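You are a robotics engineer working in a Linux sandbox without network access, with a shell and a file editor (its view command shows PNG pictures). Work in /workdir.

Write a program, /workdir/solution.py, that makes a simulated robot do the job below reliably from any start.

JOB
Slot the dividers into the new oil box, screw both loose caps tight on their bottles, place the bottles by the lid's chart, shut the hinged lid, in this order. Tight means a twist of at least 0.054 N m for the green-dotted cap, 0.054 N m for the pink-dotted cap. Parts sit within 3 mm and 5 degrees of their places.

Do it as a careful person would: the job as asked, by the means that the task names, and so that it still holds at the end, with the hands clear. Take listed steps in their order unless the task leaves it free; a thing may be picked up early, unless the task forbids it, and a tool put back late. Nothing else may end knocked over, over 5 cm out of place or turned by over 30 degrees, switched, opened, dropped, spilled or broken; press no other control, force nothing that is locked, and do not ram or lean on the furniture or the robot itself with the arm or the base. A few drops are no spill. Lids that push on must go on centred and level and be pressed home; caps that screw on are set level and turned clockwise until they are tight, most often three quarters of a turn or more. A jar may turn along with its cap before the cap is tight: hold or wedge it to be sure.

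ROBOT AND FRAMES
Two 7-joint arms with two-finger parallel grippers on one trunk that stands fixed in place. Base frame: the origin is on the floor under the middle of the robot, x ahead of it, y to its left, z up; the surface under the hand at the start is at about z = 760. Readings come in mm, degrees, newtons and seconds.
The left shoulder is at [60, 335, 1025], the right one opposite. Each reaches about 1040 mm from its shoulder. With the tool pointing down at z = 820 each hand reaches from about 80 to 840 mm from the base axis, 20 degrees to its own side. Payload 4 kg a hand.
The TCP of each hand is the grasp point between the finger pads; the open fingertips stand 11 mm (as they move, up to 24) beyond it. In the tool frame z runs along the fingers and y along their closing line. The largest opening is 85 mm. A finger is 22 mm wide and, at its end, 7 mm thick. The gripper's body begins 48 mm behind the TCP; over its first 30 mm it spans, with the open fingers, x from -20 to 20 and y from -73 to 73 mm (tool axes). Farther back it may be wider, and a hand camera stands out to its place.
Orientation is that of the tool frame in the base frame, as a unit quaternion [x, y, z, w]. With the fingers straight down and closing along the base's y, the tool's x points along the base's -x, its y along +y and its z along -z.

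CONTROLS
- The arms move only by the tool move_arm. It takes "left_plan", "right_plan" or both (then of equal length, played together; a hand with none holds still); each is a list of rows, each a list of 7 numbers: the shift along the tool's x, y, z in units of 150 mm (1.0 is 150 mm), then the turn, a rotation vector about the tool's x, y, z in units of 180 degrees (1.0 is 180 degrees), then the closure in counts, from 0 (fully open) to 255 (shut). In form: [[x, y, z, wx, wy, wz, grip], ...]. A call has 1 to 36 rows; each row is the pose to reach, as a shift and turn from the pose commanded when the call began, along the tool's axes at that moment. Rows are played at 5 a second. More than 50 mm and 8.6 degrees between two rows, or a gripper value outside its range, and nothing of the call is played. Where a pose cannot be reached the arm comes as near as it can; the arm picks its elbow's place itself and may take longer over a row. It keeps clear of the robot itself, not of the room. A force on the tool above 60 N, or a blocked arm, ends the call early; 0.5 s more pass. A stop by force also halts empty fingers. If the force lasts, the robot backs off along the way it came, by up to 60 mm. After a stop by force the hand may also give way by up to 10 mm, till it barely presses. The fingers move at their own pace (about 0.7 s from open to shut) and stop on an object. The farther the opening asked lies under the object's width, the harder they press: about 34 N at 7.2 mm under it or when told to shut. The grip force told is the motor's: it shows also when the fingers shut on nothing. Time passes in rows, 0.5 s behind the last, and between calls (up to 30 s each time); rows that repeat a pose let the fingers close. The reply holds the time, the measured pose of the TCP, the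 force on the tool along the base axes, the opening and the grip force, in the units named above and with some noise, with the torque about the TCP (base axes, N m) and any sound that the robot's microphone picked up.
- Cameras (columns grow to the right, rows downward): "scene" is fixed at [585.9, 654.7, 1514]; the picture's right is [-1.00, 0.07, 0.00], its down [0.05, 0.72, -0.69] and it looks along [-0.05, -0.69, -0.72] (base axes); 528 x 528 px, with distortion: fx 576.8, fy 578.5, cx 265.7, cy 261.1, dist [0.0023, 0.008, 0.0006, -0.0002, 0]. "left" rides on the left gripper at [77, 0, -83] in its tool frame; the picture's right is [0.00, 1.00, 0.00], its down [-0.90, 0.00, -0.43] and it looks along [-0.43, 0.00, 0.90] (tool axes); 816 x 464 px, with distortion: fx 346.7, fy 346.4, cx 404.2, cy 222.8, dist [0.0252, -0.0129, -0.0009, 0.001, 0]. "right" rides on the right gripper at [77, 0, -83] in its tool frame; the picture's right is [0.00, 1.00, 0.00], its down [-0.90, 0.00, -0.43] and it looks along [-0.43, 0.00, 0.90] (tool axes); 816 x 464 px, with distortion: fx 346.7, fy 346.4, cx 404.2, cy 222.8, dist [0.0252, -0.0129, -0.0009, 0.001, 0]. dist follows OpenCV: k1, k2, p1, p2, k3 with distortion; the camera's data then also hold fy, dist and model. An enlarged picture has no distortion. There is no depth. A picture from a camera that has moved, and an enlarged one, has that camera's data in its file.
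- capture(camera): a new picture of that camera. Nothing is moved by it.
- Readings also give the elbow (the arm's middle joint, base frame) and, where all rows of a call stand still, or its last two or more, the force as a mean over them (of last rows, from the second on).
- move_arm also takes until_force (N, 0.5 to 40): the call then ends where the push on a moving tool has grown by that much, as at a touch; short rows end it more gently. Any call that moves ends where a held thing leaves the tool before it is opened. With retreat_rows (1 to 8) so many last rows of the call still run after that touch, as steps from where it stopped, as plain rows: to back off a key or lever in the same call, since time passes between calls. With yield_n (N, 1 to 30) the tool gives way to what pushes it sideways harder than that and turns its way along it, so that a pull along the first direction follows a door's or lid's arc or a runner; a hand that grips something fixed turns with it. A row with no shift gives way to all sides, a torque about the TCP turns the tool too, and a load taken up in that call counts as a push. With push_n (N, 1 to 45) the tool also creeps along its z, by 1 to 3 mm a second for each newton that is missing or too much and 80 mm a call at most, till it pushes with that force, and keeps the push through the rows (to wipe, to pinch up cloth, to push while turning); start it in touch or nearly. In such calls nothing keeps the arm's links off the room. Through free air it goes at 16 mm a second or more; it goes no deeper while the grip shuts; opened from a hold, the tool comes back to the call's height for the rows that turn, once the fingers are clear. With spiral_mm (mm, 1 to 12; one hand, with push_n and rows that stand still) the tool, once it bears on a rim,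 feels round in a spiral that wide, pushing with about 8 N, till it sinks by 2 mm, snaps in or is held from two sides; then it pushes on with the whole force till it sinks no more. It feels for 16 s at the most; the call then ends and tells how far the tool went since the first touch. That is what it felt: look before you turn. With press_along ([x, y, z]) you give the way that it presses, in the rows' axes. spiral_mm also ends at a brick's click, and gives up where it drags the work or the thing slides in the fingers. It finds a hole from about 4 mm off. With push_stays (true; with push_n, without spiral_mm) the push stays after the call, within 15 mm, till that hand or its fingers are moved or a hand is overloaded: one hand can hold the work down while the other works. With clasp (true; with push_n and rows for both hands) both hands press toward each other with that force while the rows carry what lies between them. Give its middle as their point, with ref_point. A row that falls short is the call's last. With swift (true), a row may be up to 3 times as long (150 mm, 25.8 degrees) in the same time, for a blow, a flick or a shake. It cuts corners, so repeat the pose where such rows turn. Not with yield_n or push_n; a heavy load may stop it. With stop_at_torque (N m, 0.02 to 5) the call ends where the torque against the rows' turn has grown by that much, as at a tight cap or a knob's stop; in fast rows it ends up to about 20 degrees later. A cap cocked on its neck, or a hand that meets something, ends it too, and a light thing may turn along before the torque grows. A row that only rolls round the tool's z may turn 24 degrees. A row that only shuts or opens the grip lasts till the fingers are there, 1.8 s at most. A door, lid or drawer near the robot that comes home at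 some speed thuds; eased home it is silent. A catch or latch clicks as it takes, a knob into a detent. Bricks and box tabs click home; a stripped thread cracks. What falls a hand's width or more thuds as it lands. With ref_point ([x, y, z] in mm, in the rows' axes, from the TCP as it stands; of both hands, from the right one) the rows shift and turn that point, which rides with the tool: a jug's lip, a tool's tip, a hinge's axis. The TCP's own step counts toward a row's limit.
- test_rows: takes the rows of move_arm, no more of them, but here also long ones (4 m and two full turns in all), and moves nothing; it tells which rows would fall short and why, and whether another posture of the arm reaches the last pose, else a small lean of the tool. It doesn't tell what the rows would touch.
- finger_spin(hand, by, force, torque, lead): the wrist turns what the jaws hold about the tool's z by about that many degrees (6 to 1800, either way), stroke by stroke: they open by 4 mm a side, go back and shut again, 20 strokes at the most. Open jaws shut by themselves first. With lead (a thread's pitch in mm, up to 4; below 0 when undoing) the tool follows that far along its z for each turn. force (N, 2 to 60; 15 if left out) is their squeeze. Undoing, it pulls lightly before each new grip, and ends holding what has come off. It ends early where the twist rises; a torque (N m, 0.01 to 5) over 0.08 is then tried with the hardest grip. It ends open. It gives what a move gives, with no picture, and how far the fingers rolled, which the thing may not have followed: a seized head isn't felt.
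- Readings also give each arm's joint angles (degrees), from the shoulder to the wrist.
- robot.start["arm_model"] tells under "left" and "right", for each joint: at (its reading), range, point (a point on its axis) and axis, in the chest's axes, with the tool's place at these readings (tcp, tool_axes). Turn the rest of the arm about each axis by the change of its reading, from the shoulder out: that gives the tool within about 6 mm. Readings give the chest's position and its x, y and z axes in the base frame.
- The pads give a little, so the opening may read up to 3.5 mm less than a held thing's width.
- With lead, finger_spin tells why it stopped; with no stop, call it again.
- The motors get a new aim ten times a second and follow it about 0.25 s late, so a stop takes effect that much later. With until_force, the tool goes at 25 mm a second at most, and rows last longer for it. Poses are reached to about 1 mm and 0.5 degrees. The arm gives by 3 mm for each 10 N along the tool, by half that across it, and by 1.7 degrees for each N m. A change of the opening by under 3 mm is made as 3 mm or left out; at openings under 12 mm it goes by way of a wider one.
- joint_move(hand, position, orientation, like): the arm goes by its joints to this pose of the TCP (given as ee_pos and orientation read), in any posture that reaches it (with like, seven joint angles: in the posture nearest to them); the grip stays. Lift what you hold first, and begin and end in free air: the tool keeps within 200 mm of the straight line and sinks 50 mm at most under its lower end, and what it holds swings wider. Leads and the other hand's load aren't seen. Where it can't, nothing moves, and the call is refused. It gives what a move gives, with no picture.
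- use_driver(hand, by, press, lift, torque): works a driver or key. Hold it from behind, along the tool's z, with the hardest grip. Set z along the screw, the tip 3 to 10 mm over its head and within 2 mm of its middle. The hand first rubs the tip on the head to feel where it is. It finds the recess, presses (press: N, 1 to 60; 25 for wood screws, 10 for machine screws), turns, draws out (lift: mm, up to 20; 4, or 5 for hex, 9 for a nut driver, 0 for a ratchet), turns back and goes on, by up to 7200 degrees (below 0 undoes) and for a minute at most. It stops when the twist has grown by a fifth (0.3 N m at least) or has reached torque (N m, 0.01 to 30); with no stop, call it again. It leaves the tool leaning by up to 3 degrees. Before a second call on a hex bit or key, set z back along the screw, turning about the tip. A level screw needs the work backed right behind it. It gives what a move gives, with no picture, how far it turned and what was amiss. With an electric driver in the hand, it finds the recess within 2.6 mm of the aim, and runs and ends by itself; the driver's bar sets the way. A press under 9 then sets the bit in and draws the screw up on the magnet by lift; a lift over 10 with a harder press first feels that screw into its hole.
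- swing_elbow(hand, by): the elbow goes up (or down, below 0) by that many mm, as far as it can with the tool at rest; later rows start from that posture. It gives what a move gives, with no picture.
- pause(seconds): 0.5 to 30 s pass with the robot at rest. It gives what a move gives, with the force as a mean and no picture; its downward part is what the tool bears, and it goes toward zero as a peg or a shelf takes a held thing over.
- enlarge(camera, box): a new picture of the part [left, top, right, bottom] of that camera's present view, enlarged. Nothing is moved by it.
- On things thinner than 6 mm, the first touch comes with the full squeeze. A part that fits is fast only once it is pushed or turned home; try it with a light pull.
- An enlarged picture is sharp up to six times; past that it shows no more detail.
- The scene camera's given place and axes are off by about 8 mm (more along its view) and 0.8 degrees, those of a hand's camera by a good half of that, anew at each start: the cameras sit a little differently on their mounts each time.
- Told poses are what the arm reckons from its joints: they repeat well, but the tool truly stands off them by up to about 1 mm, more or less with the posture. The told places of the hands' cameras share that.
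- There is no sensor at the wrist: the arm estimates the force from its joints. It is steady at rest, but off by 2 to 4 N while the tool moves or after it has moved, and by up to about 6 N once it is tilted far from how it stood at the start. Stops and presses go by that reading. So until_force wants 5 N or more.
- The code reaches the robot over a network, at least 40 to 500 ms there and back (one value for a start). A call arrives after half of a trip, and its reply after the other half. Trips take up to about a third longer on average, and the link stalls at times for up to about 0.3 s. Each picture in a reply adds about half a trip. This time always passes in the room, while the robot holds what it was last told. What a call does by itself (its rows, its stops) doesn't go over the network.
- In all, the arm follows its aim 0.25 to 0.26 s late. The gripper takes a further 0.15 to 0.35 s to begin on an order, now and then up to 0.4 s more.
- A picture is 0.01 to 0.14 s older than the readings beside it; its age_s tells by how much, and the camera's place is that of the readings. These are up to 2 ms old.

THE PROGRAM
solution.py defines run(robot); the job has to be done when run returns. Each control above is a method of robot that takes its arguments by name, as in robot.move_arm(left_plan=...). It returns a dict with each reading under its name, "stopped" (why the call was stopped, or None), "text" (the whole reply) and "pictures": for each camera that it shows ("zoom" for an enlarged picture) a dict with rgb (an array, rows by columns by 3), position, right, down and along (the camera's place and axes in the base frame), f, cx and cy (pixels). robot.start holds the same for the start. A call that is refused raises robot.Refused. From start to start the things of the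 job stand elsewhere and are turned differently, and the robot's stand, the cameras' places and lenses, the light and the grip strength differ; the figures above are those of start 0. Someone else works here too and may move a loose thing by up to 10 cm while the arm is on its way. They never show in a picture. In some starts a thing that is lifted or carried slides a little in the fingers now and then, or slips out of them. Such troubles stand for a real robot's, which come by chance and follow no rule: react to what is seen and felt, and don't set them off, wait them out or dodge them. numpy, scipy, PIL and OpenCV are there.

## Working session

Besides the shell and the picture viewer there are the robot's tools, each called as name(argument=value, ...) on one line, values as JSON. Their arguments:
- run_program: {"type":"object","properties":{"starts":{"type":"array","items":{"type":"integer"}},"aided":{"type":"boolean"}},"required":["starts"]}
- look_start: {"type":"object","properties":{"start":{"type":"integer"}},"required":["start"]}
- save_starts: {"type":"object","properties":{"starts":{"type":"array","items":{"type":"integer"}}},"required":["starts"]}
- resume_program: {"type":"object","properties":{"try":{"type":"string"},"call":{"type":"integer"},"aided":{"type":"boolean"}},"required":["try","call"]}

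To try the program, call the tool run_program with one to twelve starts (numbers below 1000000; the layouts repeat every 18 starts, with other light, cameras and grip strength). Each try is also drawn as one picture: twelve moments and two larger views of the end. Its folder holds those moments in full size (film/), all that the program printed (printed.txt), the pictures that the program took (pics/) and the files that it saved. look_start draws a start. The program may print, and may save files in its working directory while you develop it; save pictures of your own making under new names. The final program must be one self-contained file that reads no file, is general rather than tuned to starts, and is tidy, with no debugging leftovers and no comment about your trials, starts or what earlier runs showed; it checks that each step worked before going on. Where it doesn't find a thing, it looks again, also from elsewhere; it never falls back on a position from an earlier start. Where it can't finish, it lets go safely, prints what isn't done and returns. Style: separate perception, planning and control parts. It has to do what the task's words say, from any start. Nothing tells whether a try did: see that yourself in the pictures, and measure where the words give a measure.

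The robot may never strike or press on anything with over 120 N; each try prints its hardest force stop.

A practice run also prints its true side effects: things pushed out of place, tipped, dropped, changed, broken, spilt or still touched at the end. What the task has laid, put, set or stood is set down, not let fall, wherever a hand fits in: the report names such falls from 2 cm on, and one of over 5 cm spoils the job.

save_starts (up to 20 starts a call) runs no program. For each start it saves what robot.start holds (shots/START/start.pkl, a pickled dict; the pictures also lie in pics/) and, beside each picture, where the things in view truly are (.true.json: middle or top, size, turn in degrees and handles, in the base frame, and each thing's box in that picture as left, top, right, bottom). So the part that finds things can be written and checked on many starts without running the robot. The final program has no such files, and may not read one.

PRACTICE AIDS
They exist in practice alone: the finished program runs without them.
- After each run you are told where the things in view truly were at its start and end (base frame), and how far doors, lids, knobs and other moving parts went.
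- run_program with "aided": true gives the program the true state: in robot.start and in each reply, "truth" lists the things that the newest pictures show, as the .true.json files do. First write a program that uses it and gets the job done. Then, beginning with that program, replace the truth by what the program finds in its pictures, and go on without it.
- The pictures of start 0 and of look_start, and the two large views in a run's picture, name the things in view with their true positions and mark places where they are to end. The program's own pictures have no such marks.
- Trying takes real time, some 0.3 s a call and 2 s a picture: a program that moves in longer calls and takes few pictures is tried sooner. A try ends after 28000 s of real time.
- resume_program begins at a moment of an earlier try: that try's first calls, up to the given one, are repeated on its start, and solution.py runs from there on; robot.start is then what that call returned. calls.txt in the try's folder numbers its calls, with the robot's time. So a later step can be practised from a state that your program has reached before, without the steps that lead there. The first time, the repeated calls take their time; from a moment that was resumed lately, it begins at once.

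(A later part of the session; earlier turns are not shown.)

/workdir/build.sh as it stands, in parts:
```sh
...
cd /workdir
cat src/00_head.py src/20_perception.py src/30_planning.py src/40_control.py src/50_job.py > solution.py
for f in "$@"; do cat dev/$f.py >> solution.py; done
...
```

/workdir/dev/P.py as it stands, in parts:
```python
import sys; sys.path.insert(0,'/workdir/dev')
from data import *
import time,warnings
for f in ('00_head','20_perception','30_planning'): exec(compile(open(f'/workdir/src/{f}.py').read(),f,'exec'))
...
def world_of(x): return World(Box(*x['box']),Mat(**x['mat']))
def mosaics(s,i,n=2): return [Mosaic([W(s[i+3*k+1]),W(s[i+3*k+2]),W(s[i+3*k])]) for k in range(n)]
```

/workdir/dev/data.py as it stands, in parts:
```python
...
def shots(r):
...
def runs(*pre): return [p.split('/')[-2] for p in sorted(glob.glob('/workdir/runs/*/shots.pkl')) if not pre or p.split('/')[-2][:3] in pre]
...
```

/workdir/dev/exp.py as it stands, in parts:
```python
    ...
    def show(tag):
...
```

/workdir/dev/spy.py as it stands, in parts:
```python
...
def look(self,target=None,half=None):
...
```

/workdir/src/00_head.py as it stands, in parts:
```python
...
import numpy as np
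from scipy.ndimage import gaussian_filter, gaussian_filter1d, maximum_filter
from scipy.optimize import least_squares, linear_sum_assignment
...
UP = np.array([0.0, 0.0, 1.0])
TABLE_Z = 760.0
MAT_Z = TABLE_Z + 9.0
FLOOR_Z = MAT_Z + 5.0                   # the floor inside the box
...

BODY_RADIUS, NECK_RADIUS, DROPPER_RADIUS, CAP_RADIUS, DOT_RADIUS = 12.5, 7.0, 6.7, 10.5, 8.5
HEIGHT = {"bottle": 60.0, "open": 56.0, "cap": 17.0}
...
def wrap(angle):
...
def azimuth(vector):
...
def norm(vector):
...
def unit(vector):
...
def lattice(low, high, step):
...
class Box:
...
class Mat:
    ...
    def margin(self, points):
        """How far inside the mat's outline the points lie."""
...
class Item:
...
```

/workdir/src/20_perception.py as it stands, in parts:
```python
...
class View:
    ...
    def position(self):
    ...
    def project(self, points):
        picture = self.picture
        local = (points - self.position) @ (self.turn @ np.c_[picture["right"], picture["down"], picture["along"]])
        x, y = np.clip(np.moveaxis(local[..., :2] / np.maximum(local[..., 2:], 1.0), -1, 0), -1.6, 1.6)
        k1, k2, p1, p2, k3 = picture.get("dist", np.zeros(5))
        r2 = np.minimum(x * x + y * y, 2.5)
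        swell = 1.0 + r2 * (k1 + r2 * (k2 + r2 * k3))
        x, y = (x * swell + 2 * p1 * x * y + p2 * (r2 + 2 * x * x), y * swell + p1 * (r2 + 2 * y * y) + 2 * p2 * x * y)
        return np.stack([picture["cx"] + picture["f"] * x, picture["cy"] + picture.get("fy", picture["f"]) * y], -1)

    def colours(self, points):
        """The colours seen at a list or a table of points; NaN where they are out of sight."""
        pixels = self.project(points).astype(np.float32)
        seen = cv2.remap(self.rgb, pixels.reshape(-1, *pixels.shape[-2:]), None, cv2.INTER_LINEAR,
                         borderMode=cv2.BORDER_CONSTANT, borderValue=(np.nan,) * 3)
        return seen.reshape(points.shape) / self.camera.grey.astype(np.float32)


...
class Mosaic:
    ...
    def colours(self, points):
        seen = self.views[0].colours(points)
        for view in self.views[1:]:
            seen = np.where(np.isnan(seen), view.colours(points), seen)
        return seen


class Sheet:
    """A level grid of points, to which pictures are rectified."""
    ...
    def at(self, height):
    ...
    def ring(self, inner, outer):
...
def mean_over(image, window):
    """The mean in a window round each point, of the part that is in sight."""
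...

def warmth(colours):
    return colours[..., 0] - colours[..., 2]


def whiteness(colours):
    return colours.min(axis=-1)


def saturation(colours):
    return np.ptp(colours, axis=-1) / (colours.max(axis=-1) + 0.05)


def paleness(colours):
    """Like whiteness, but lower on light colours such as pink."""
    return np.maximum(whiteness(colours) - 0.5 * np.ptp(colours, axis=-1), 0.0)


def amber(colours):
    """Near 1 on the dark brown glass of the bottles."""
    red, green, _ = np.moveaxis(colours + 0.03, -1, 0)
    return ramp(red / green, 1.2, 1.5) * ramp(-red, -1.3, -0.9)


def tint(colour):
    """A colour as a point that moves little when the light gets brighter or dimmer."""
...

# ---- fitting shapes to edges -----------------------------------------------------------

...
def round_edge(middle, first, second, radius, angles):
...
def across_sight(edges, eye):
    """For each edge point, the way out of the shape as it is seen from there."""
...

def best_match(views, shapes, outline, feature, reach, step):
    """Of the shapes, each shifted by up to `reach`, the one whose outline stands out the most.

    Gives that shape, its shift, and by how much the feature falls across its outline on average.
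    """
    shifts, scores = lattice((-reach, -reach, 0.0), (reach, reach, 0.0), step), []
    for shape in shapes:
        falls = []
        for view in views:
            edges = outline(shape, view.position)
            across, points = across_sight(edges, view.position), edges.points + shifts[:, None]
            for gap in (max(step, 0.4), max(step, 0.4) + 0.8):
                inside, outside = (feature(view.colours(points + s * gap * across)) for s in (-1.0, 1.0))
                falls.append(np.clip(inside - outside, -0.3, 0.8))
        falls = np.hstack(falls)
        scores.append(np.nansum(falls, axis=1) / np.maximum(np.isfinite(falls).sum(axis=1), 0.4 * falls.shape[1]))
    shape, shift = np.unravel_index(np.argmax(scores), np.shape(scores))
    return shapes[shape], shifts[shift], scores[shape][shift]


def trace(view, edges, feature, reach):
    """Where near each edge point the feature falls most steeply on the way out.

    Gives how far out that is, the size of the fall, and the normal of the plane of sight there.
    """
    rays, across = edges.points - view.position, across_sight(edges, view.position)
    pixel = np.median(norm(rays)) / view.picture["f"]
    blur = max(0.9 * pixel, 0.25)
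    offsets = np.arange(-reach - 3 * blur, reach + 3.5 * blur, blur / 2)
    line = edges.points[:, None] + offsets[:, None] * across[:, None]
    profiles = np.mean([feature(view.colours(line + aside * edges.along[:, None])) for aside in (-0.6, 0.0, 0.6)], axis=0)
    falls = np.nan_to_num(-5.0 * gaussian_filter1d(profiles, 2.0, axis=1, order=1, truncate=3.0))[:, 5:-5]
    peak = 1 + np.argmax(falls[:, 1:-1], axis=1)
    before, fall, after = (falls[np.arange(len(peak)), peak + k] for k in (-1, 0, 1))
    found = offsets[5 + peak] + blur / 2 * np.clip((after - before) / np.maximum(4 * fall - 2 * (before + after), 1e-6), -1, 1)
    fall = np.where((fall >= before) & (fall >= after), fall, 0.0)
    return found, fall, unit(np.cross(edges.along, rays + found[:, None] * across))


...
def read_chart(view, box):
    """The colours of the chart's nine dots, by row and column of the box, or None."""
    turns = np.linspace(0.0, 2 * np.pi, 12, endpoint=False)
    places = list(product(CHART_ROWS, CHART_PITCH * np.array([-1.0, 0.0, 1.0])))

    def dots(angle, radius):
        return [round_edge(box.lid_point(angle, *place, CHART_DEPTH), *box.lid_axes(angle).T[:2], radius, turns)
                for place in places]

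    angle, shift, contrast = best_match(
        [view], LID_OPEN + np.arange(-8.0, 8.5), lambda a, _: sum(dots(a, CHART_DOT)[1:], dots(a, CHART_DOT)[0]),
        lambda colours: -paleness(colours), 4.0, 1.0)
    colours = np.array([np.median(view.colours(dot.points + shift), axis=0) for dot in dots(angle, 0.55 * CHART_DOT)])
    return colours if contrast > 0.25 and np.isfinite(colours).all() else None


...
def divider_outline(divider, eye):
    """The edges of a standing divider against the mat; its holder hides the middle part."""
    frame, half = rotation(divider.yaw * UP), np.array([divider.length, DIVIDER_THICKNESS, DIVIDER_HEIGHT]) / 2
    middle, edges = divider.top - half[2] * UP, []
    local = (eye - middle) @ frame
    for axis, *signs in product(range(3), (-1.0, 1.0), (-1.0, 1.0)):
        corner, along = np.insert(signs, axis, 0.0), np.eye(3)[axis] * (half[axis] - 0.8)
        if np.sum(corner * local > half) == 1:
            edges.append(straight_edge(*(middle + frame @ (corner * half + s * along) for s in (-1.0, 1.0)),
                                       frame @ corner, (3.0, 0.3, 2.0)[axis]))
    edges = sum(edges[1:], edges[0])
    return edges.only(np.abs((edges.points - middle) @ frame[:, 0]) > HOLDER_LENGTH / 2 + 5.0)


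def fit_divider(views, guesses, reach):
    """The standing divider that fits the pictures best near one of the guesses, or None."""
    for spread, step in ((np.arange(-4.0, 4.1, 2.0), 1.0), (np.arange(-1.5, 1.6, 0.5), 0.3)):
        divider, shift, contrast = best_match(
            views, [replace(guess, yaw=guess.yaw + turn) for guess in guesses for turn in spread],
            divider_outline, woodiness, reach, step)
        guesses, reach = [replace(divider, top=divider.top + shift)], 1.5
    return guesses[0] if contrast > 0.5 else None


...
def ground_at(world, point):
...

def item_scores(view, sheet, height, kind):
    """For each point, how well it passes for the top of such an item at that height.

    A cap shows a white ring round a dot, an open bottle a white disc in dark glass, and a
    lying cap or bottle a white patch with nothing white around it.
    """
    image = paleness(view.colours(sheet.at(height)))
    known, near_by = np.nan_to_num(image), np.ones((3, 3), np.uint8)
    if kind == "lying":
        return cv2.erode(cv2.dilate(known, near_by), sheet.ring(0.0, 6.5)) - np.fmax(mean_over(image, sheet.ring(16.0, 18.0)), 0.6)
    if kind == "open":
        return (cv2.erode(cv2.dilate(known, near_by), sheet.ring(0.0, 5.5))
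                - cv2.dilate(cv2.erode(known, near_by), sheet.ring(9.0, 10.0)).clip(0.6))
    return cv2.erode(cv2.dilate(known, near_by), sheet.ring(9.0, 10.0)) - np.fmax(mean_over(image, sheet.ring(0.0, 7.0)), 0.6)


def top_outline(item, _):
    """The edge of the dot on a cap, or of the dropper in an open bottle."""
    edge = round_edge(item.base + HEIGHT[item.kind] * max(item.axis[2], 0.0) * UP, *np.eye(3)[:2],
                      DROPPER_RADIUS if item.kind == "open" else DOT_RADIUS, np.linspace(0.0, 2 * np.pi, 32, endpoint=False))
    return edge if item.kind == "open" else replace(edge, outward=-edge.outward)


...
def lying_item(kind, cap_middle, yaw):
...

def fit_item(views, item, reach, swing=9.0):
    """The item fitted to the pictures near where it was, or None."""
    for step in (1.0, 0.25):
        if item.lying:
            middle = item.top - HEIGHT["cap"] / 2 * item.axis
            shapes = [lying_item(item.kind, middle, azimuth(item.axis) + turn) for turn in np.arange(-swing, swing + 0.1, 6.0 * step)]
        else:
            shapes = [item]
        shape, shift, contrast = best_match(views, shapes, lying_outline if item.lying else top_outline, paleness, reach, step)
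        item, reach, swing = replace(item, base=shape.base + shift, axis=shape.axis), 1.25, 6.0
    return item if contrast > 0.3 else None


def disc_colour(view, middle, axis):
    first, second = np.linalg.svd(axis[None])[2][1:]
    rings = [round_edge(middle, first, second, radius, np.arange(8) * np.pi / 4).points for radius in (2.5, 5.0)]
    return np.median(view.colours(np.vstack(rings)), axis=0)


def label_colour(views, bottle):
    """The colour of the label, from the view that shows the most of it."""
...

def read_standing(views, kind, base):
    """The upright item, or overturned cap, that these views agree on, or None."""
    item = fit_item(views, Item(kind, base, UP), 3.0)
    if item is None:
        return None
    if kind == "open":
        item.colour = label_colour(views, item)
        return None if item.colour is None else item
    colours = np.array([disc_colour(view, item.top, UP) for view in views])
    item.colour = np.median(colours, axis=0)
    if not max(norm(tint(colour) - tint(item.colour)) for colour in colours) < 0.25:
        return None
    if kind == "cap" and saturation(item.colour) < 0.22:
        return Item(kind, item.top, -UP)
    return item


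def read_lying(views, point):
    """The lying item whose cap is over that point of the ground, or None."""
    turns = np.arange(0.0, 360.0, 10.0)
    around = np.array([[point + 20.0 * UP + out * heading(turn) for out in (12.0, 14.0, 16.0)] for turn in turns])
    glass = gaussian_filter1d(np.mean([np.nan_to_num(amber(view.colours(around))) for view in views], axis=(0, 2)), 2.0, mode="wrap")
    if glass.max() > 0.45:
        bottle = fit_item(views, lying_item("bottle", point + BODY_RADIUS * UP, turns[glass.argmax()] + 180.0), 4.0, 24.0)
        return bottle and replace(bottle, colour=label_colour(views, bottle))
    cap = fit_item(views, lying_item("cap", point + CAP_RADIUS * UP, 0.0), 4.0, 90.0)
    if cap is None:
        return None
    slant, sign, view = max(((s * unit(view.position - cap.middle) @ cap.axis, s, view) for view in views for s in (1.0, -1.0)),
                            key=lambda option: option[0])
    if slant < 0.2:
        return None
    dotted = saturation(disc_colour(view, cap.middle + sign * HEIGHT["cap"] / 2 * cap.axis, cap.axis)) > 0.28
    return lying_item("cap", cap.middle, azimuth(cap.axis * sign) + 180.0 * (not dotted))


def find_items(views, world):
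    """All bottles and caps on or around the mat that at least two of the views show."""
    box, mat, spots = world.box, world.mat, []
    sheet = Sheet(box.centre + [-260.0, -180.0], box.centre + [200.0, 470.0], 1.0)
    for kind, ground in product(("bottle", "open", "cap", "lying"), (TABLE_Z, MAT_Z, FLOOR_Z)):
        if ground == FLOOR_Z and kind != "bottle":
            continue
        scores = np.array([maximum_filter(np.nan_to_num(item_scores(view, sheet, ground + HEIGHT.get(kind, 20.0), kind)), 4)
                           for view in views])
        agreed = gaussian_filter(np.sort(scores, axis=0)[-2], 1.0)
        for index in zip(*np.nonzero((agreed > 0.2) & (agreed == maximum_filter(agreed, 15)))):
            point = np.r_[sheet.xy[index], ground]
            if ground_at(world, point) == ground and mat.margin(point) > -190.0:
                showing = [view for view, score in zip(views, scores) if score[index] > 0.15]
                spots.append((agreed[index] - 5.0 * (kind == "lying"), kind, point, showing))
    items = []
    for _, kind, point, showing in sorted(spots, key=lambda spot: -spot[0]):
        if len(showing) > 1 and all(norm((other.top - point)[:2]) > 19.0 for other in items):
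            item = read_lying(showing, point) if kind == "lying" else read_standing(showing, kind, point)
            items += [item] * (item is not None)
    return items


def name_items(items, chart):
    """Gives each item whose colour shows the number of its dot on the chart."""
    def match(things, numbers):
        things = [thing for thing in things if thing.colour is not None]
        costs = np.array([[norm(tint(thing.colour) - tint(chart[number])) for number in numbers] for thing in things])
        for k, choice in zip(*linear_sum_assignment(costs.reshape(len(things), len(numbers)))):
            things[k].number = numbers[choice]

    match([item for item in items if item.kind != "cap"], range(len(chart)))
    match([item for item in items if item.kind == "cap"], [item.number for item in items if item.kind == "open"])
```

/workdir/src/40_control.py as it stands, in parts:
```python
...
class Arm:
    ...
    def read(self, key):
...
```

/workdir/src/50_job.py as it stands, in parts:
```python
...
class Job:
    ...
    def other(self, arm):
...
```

View /workdir/tmp/a.png

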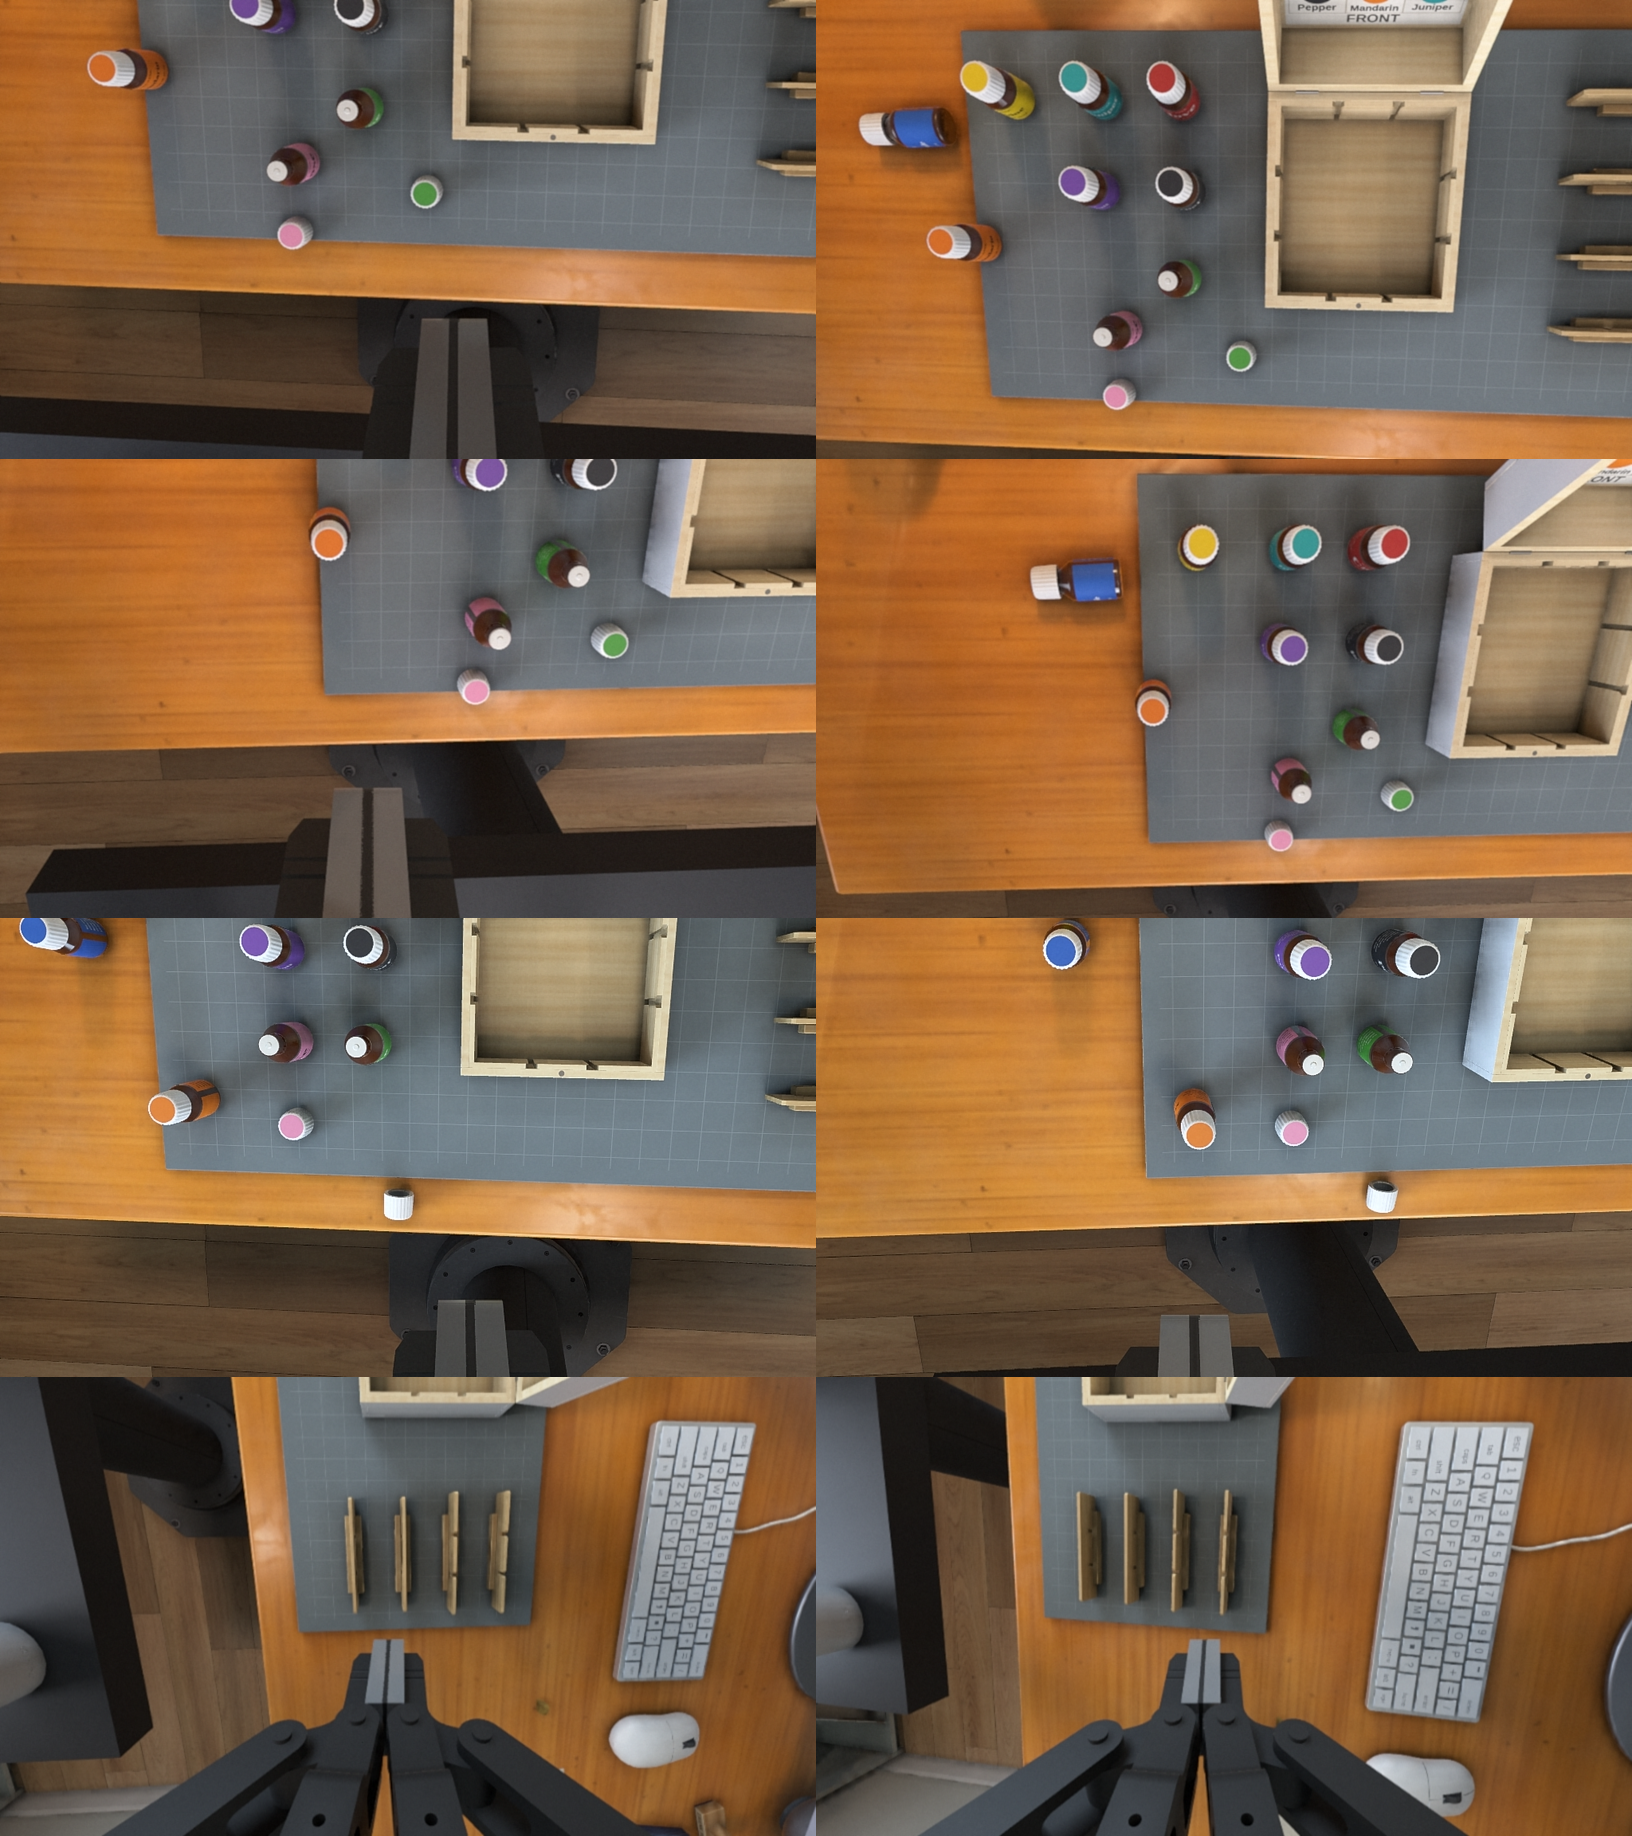

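```bash
cd /workdir/dev; cat > t_prof.py <<'EOF'
from P import *
def titems(*xs):
    seen={}
    for x in xs:
        for t in x['truth']: seen[t['name']]=t
    out=[]
    for n,t in seen.items():
        c=np.array(t['centre'],float)
        if 'cap' in n or 'bottle' in n:
            k='cap' if 'cap' in n else 'open' if t['size'][2]<58 else 'bottle'
            out.append([k,c,45<t['tilt']<135,n.split()[0],t['yaw']])
    for b in [i for i in out if i[0]=='open']:
        for c in [i for i in out if i[0]=='cap' and norm(i[1]-b[1])<30 and (b[2] or norm((i[1]-b[1])[:2])<5)]:
            out=[i for i in out if i is not c]; b[0]='bottle'; b[1]=b[1]+unit(c[1]-b[1])*2
    return out
if __name__=='__main__':
  R=np.arange(6,12.1,.5); A=np.linspace(0,2*np.pi,48,endpoint=False); print(R)
  for r in ['017_start199','017_start206','017_start213']:
    s=shots(r); i=[k for k,x in enumerate(s) if x['tag']=='survey_items'][0]; ms=mosaics(s,i)
    for k,c,ly,n,_ in titems(*s[i:i+6]):
        if ly or n not in('jasmine','pink-dotted','pepper','rose'): continue
        for m in ms[:1]:
            it=Item(k,c-HEIGHT[k]/2*UP,UP); sh,d,con=best_match([m],[it],top_outline,paleness,4,.25); top=it.top+d
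            P=np.array([round_edge(top,*np.eye(3)[:2],q,A).points for q in R]); C=m.colours(P)
            print(r[-3:],n[:5],d[:2],'%.2f'%con,'W20',np.percentile(whiteness(C),15,axis=1).round(1),'P20',np.percentile(paleness(C),15,axis=1).round(1)[3:10])
EOF
python t_prof.py
```

```text
[ 6.   6.5  7.   7.5  8.   8.5  9.   9.5 10.  10.5 11.  11.5 12. ]
199 jasmi [-1.25 -1.25] 0.64 W20 [0.4 0.4 0.4 0.5 0.7 1.  1.3 1.2 0.8 0.5 0.4 0.3 0.3] P20 [0.  0.  0.5 0.9 0.8 0.4 0. ]
199 rose [-0.25 -0.75] 0.68 W20 [1.2 0.8 0.4 0.3 0.3 0.3 0.3 0.3 0.2 0.2 0.2 0.2 0.2] P20 [0.2 0.2 0.2 0.1 0.1 0.1 0.1]
199 peppe [-1.25 -0.5 ] 0.60 W20 [0.5 0.5 0.5 0.5 0.9 1.4 1.6 1.5 1.  0.7 0.6 0.5 0.5] P20 [0.5 0.8 1.3 1.5 1.3 0.9 0.6]
199 pink- [ 0.5 -0.5] 0.18 W20 [1.3 1.3 1.3 1.3 1.4 1.4 1.2 1.1 1.  0.8 0.7 0.5 0.5] P20 [0.9 1.  1.2 1.1 0.9 0.9 0.7]
206 jasmi [1.25 0.25] 0.69 W20 [0.4 0.4 0.5 0.6 1.  1.6 1.7 1.2 0.7 0.5 0.4 0.4 0.4] P20 [0.  0.3 1.1 1.4 0.8 0.1 0. ]
206 rose [ 1.75 -0.25] 0.73 W20 [1.5 0.6 0.4 0.4 0.4 0.3 0.3 0.3 0.3 0.3 0.2 0.2 0.2] P20 [0.3 0.2 0.2 0.1 0.1 0.1 0. ]
206 peppe [1.25 0.25] 0.66 W20 [0.6 0.6 0.5 0.5 0.7 1.6 2.  1.6 0.9 0.7 0.6 0.7 0.6] P20 [0.4 0.7 1.5 1.8 1.4 0.8 0.6]
213 jasmi [ 2.   -1.75] 0.53 W20 [0.3 0.3 0.4 0.4 0.6 0.9 1.2 1.  0.5 0.4 0.3 0.3 0.3] P20 [0.  0.  0.4 0.8 0.5 0.  0. ]
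213 rose [ 2.  -1.5] 0.69 W20 [1.3 0.6 0.4 0.4 0.4 0.3 0.3 0.3 0.3 0.3 0.3 0.3 0.3] P20 [0.3 0.3 0.2 0.2 0.1 0.1 0.1]
213 peppe [ 1.5  -1.25] 0.61 W20 [0.5 0.5 0.5 0.5 0.6 1.4 1.7 1.5 0.9 0.6 0.6 0.6 0.6] P20 [0.4 0.6 1.3 1.5 1.3 0.9 0.6]
213 pink- [ 2.75 -1.25] 0.28 W20 [1.3 1.3 1.3 1.3 1.4 1.5 1.3 1.  0.9 0.8 0.8 0.8 0.8] P20 [1.  1.  1.3 1.2 1.  0.9 0.8]
```

```bash
cd /workdir; python - <<'EOF'
s=open('src/20_perception.py').read()
# faster colour features
a=s.index('def warmth'); b=s.index('def amber')
s=s[:a]+'''def warmth(colours):
    return colours[..., 0] - colours[..., 2]


def whiteness(colours):
    return np.minimum(np.minimum(colours[..., 0], colours[..., 1]), colours[..., 2])


def greyness(colours):
    """Zero on white, grey and black, and the lower the stronger a colour is."""
    return whiteness(colours) + whiteness(-colours)


def saturation(colours):
    return greyness(colours) / (whiteness(-colours) - 0.05)


def paleness(colours):
    """Like whiteness, but lower on light colours."""
    return np.maximum(whiteness(colours) + 0.5 * greyness(colours), 0.0)


'''+s[b:]
a=s.index('def best_match'); b=s.index('def trace(')
s=s[:a]+'''def best_match(views, shapes, outline, features, reach, step):
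    """Of the shapes, each shifted by up to `reach`, the one whose outline stands out the most.

    Gives that shape, its shift, and the fall of a feature that three quarters of the outline show.
    """
    shifts, best = lattice((-reach, -reach, 0.0), (reach, reach, 0.0), step), (-np.inf,)
    gaps = np.array([-1.0, 1.0])[:, None, None, None, None] * np.array([0.5, 0.8 + 0.5 * step])[:, None, None, None]
    for shape in shapes:
        falls = []
        for view in views:
            edges = outline(shape, view.position)
            inside, outside = view.colours(edges.points + shifts[:, None] + gaps * across_sight(edges, view.position))
            falls.append(np.max([feature(inside) - feature(outside) for feature in features], axis=0))
        falls = np.concatenate(falls, axis=2)
        seen = np.isfinite(falls).all(axis=0)
        scores = np.nansum(np.clip(falls, -0.3, 0.8), axis=(0, 2)) / np.maximum(seen.sum(axis=1), 0.5 * seen.shape[1])
        k = scores.argmax()
        if scores[k] > best[0]:
            clear = np.percentile(falls[:, k, seen[k]].max(axis=0), 25) if seen[k].mean() > 0.4 else 0.0
            best = (scores[k], shape, shifts[k], clear)
    return best[1:]


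'''+s[b:]
s=s.replace('''        lambda colours: -paleness(colours), 4.0, 1.0)''','''        DOT_FEATURES, 4.0, 1.0)''')
s=s.replace("return colours if contrast > 0.25 and","return colours if contrast > 0.2 and")
s=s.replace("divider_outline, woodiness, reach, step)","divider_outline, [woodiness], reach, step)")
s=s.replace("return guesses[0] if contrast > 0.5 else None","return guesses[0] if contrast > 0.3 else None")
s=s.replace('''# ---- fitting shapes to edges''','''DOT_FEATURES = (lambda colours: -whiteness(colours), lambda colours: -greyness(colours))


# ---- fitting shapes to edges''')
a=s.index('def item_scores'); b=s.index('def top_outline')
s=s[:a]+'''def item_scores(colours, sheet, kind):
    """For each point of a rectified picture, how well it passes for the top of such an item.

    A cap shows a white ring round a dot, an open bottle a white disc in dark glass, and a
    lying cap or bottle a white patch with nothing white around it.
    """
    def least(image, inner, outer):
        return cv2.erode(cv2.dilate(np.nan_to_num(image, nan=-9.0), np.ones((3, 3), np.uint8)), sheet.ring(inner, outer))

    if kind == "lying":
        return least(paleness(colours), 0.0, 6.5) - np.fmax(mean_over(paleness(colours), sheet.ring(16.0, 18.0)), 0.8)
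    if kind == "open":
        return least(paleness(colours), 0.0, 5.5) + np.minimum(least(-paleness(colours), 9.0, 10.0), -0.6)
    scores = [least(image, 8.6, 9.6) - mean_over(image, sheet.ring(0.0, 7.0)) for image in (whiteness(colours), greyness(colours))]
    return np.nan_to_num(np.minimum(np.maximum(*scores), least(whiteness(colours), 8.6, 9.6) - 0.5))


def sightings_of_items(view, world):
    """Where one view seems to show an item: its score, its kind and the point of the ground under it."""
    box, found = world.box, []
    sheet = Sheet(box.centre + [-260.0, -180.0], box.centre + [200.0, 470.0], 1.0)
    for kind, height in (*HEIGHT.items(), ("lying", 20.0)):
        points = sheet.at(MAT_Z - 3.0 + height)
        scores = item_scores(view.colours(points), sheet, kind)
        for index in zip(*np.nonzero((scores > 0.12) & (scores == maximum_filter(scores, 15)))):
            ray = points[index] - view.position
            for ground in (TABLE_Z, MAT_Z, FLOOR_Z)[:2 + (kind == "bottle")]:
                point = view.position + ray * (ground + height - view.position[2]) / ray[2] - height * UP
                if ground_at(world, point) == ground and world.mat.margin(point) > -190.0:
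                    found.append((scores[index], kind, point))
    return found


'''+s[b:]
s=s.replace('''    return edge if item.kind == "open" else replace(edge, outward=-edge.outward)
''','''    return edge
''').replace('''    edge = round_edge(item.base + HEIGHT[item.kind] * max(item.axis[2], 0.0) * UP, *np.eye(3)[:2],
                      DROPPER_RADIUS if item.kind == "open" else DOT_RADIUS, np.linspace(0.0, 2 * np.pi, 32, endpoint=False))
    return edge
''','''    return round_edge(item.middle + HEIGHT[item.kind] / 2 * UP, *np.eye(3)[:2],
                      DROPPER_RADIUS if item.kind == "open" else DOT_RADIUS, np.linspace(0.0, 2 * np.pi, 32, endpoint=False))
''')
a=s.index('def fit_item'); b=s.index('def disc_colour')
s=s[:a]+'''def fit_item(views, item, reach, swing=9.0):
    """The item fitted to the pictures near where it was, or None."""
    features = [paleness] if item.lying or item.kind == "open" else DOT_FEATURES
    for step in (1.0, 0.25):
        shapes = [item]
        if item.lying:
            middle = item.top - HEIGHT["cap"] / 2 * item.axis
            shapes = [lying_item(item.kind, middle, azimuth(item.axis) + turn) for turn in np.arange(-swing, swing + 0.1, 6.0 * step)]
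        shape, shift, contrast = best_match(views, shapes, lying_outline if item.lying else top_outline, features, reach, step)
        item, reach, swing = replace(item, base=shape.base + shift, axis=shape.axis), 1.0, 4.5
    return item if contrast > 0.15 else None


'''+s[b:]
a=s.index('def read_standing'); b=s.index('def read_lying')
s=s[:a]+'''def read_standing(views, kind, base):
    """The upright item, or overturned cap, on which at least two of the views agree; or None."""
    fits = [(view, fit_item([view], Item(kind, base, UP), 4.0)) for view in views]
    fits = [(view, fit.base, disc_colour(view, fit.top, UP)) for view, fit in fits if fit is not None]
    fits = [fit for fit in fits if norm(tint(fit[2]) - tint(np.median([other[2] for other in fits], axis=0))) < 0.2]
    if len(fits) < 2:
        return None
    views, bases, colours = zip(*fits)
    item = Item(kind, np.mean(bases, axis=0), UP, np.median(colours, axis=0))
    if kind == "open":
        return replace(item, colour=label_colour(views, item))
    return Item(kind, item.top, -UP) if kind == "cap" and saturation(item.colour) < 0.2 else item


'''+s[b:]
a=s.index('def find_items'); b=s.index('def name_items')
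s=s[:a]+'''def find_items(views, sightings):
    """The bottles and caps among the sightings, a list for each view, that bear a closer look."""
    items, everything = [], [sighting for seen in sightings for sighting in seen]
    for _, kind, point in sorted(everything, key=lambda sighting: (sighting[1] == "lying", -sighting[0])):
        if any(norm((item.top - point)[:2]) < 19.0 for item in items):
            continue
        if kind == "lying":
            showing = [view for view, seen in zip(views, sightings) if any(k == kind and norm(p - point) < 9.0 for _, k, p in seen)]
            item = read_lying(showing, point) if len(showing) > 1 else None
        else:
            item = read_standing(views, kind, point)
        items += [item] * (item is not None)
    return items


'''+s[b:]
s=s.replace('''        pixels = self.project(points).astype(np.float32)
        seen = cv2.remap(self.rgb, pixels.reshape(-1, *pixels.shape[-2:]), None''','''        pixels = self.project(points).astype(np.float32)
        seen = cv2.remap(self.rgb, pixels.reshape(-1, *pixels.shape[-2:]), None''')
s=s.replace('''        seen = self.views[0].colours(points)
        for view in self.views[1:]:
            seen = np.where(np.isnan(seen), view.colours(points), seen)
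''','''        seen = self.views[0].colours(points)
        for view in self.views[1:]:
            if np.isnan(seen).any():
                seen = np.where(np.isnan(seen), view.colours(points), seen)
''')
s=s.replace('''        k1, k2, p1, p2, k3 = picture.get("dist", np.zeros(5))
        r2 = np.minimum(x * x + y * y, 2.5)
        swell = 1.0 + r2 * (k1 + r2 * (k2 + r2 * k3))
        x, y = (x * swell + 2 * p1 * x * y + p2 * (r2 + 2 * x * x), y * swell + p1 * (r2 + 2 * y * y) + 2 * p2 * x * y)
''','''        if "dist" in picture:
            k1, k2, p1, p2, k3 = picture["dist"]
            r2 = np.minimum(x * x + y * y, 2.5)
            swell = 1.0 + r2 * (k1 + r2 * (k2 + r2 * k3)) + 2 * (p1 * y + p2 * x)
            x, y = x * swell + p2 * r2, y * swell + p1 * r2
''')
open('src/20_perception.py','w').write(s)
s=open('src/00_head.py').read()
s=s.replace("12.5, 7.0, 6.7, 10.5, 8.5","12.5, 7.0, 6.4, 10.5, 8.3").replace("import gaussian_filter, gaussian_filter1d","import gaussian_filter1d")
open('src/00_head.py','w').write(s)
EOF
cd dev; cat > t_items.py <<'EOF'
from t_prof import *
NAMES=['juniper','mandarin','pepper','rose','chamomile','jasmine','clove','lime','patchouli']
def judge(items,T):
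    out=[]; err=[]; used=set()
    for k,c,ly,n,yaw in T:
        m=[i for i in items if i.kind==k and i.lying==ly and norm((i.middle-c)[:2])<7]
        if not m: out.append('MISS %s %s%s'%(k,n,' lying'*ly)); continue
        i=m[0]; used.add(id(i)); err.append(i.middle-c)
        if i.number is not None and NAMES[i.number]!={'green-dotted':'lime','pink-dotted':'rose'}.get(n,n): out.append('WRONG %s as %s'%(n,NAMES[i.number]))
        if ly and abs(wrap(2*(azimuth(i.axis)-yaw-90)))/2>4: out.append('yaw %s %.0f/%.0f'%(n,azimuth(i.axis),yaw+90))
    out+=['FALSE %s %s %s'%(i.kind,i.base.round(),i.axis.round(1)) for i in items if id(i) not in used]
    err=np.array(err); return out,np.abs(err-np.median(err,0)).max().round(1)
if __name__=='__main__':
  for r in runs(*sys.argv[1:]):
    s=shots(r); idx=[k for k,x in enumerate(s) if x['tag']=='survey_items' and x['target'] is None]
    if not idx: continue
    c=[x for x in s if x['tag']=='look_at_chart'][-1]; chart=read_chart(W(c),Box(*c['box']))
    groups=[]
    for k in idx:
        if groups and groups[-1][-1]==k-3: groups[-1].append(k)
        else: groups.append([k])
    for g in groups:
        w=world_of(s[g[1]+1] if len(g)>1 else s[g[0]]); t=time.time(); ms=[mosaics(s,k,1)[0] for k in g]; sg=[sightings_of_items(m,w) for m in ms]; t1=time.time()-t
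        for n in sorted({2,len(g)}):
            if n>len(g): continue
            t=time.time(); items=find_items(ms[:n],sg[:n]); name_items(items,chart); res=judge(items,titems(*s[g[0]:g[0]+3*n]))
            if res[0] or len(groups)<3: print(r,g[0],n,[len(q) for q in sg[:n]],*res,'%.1f %.1f'%(t1/len(g),time.time()-t))
EOF
python t_items.py 017
```

```text
017_start199 19 2 [146, 155] [] 1.7 0.4 9.6
017_start199 19 5 [146, 155, 149, 156, 180] [] 1.9 0.4 51.2
017_start206 20 2 [199, 207] [] 1.6 0.3 12.2
017_start213 20 2 [150, 145] ['yaw green-dotted 177/170'] 1.4 0.3 7.1
017_start213 20 6 [150, 145, 193, 250, 169, 219] ['yaw green-dotted 177/170'] 1.2 0.3 99.8
```

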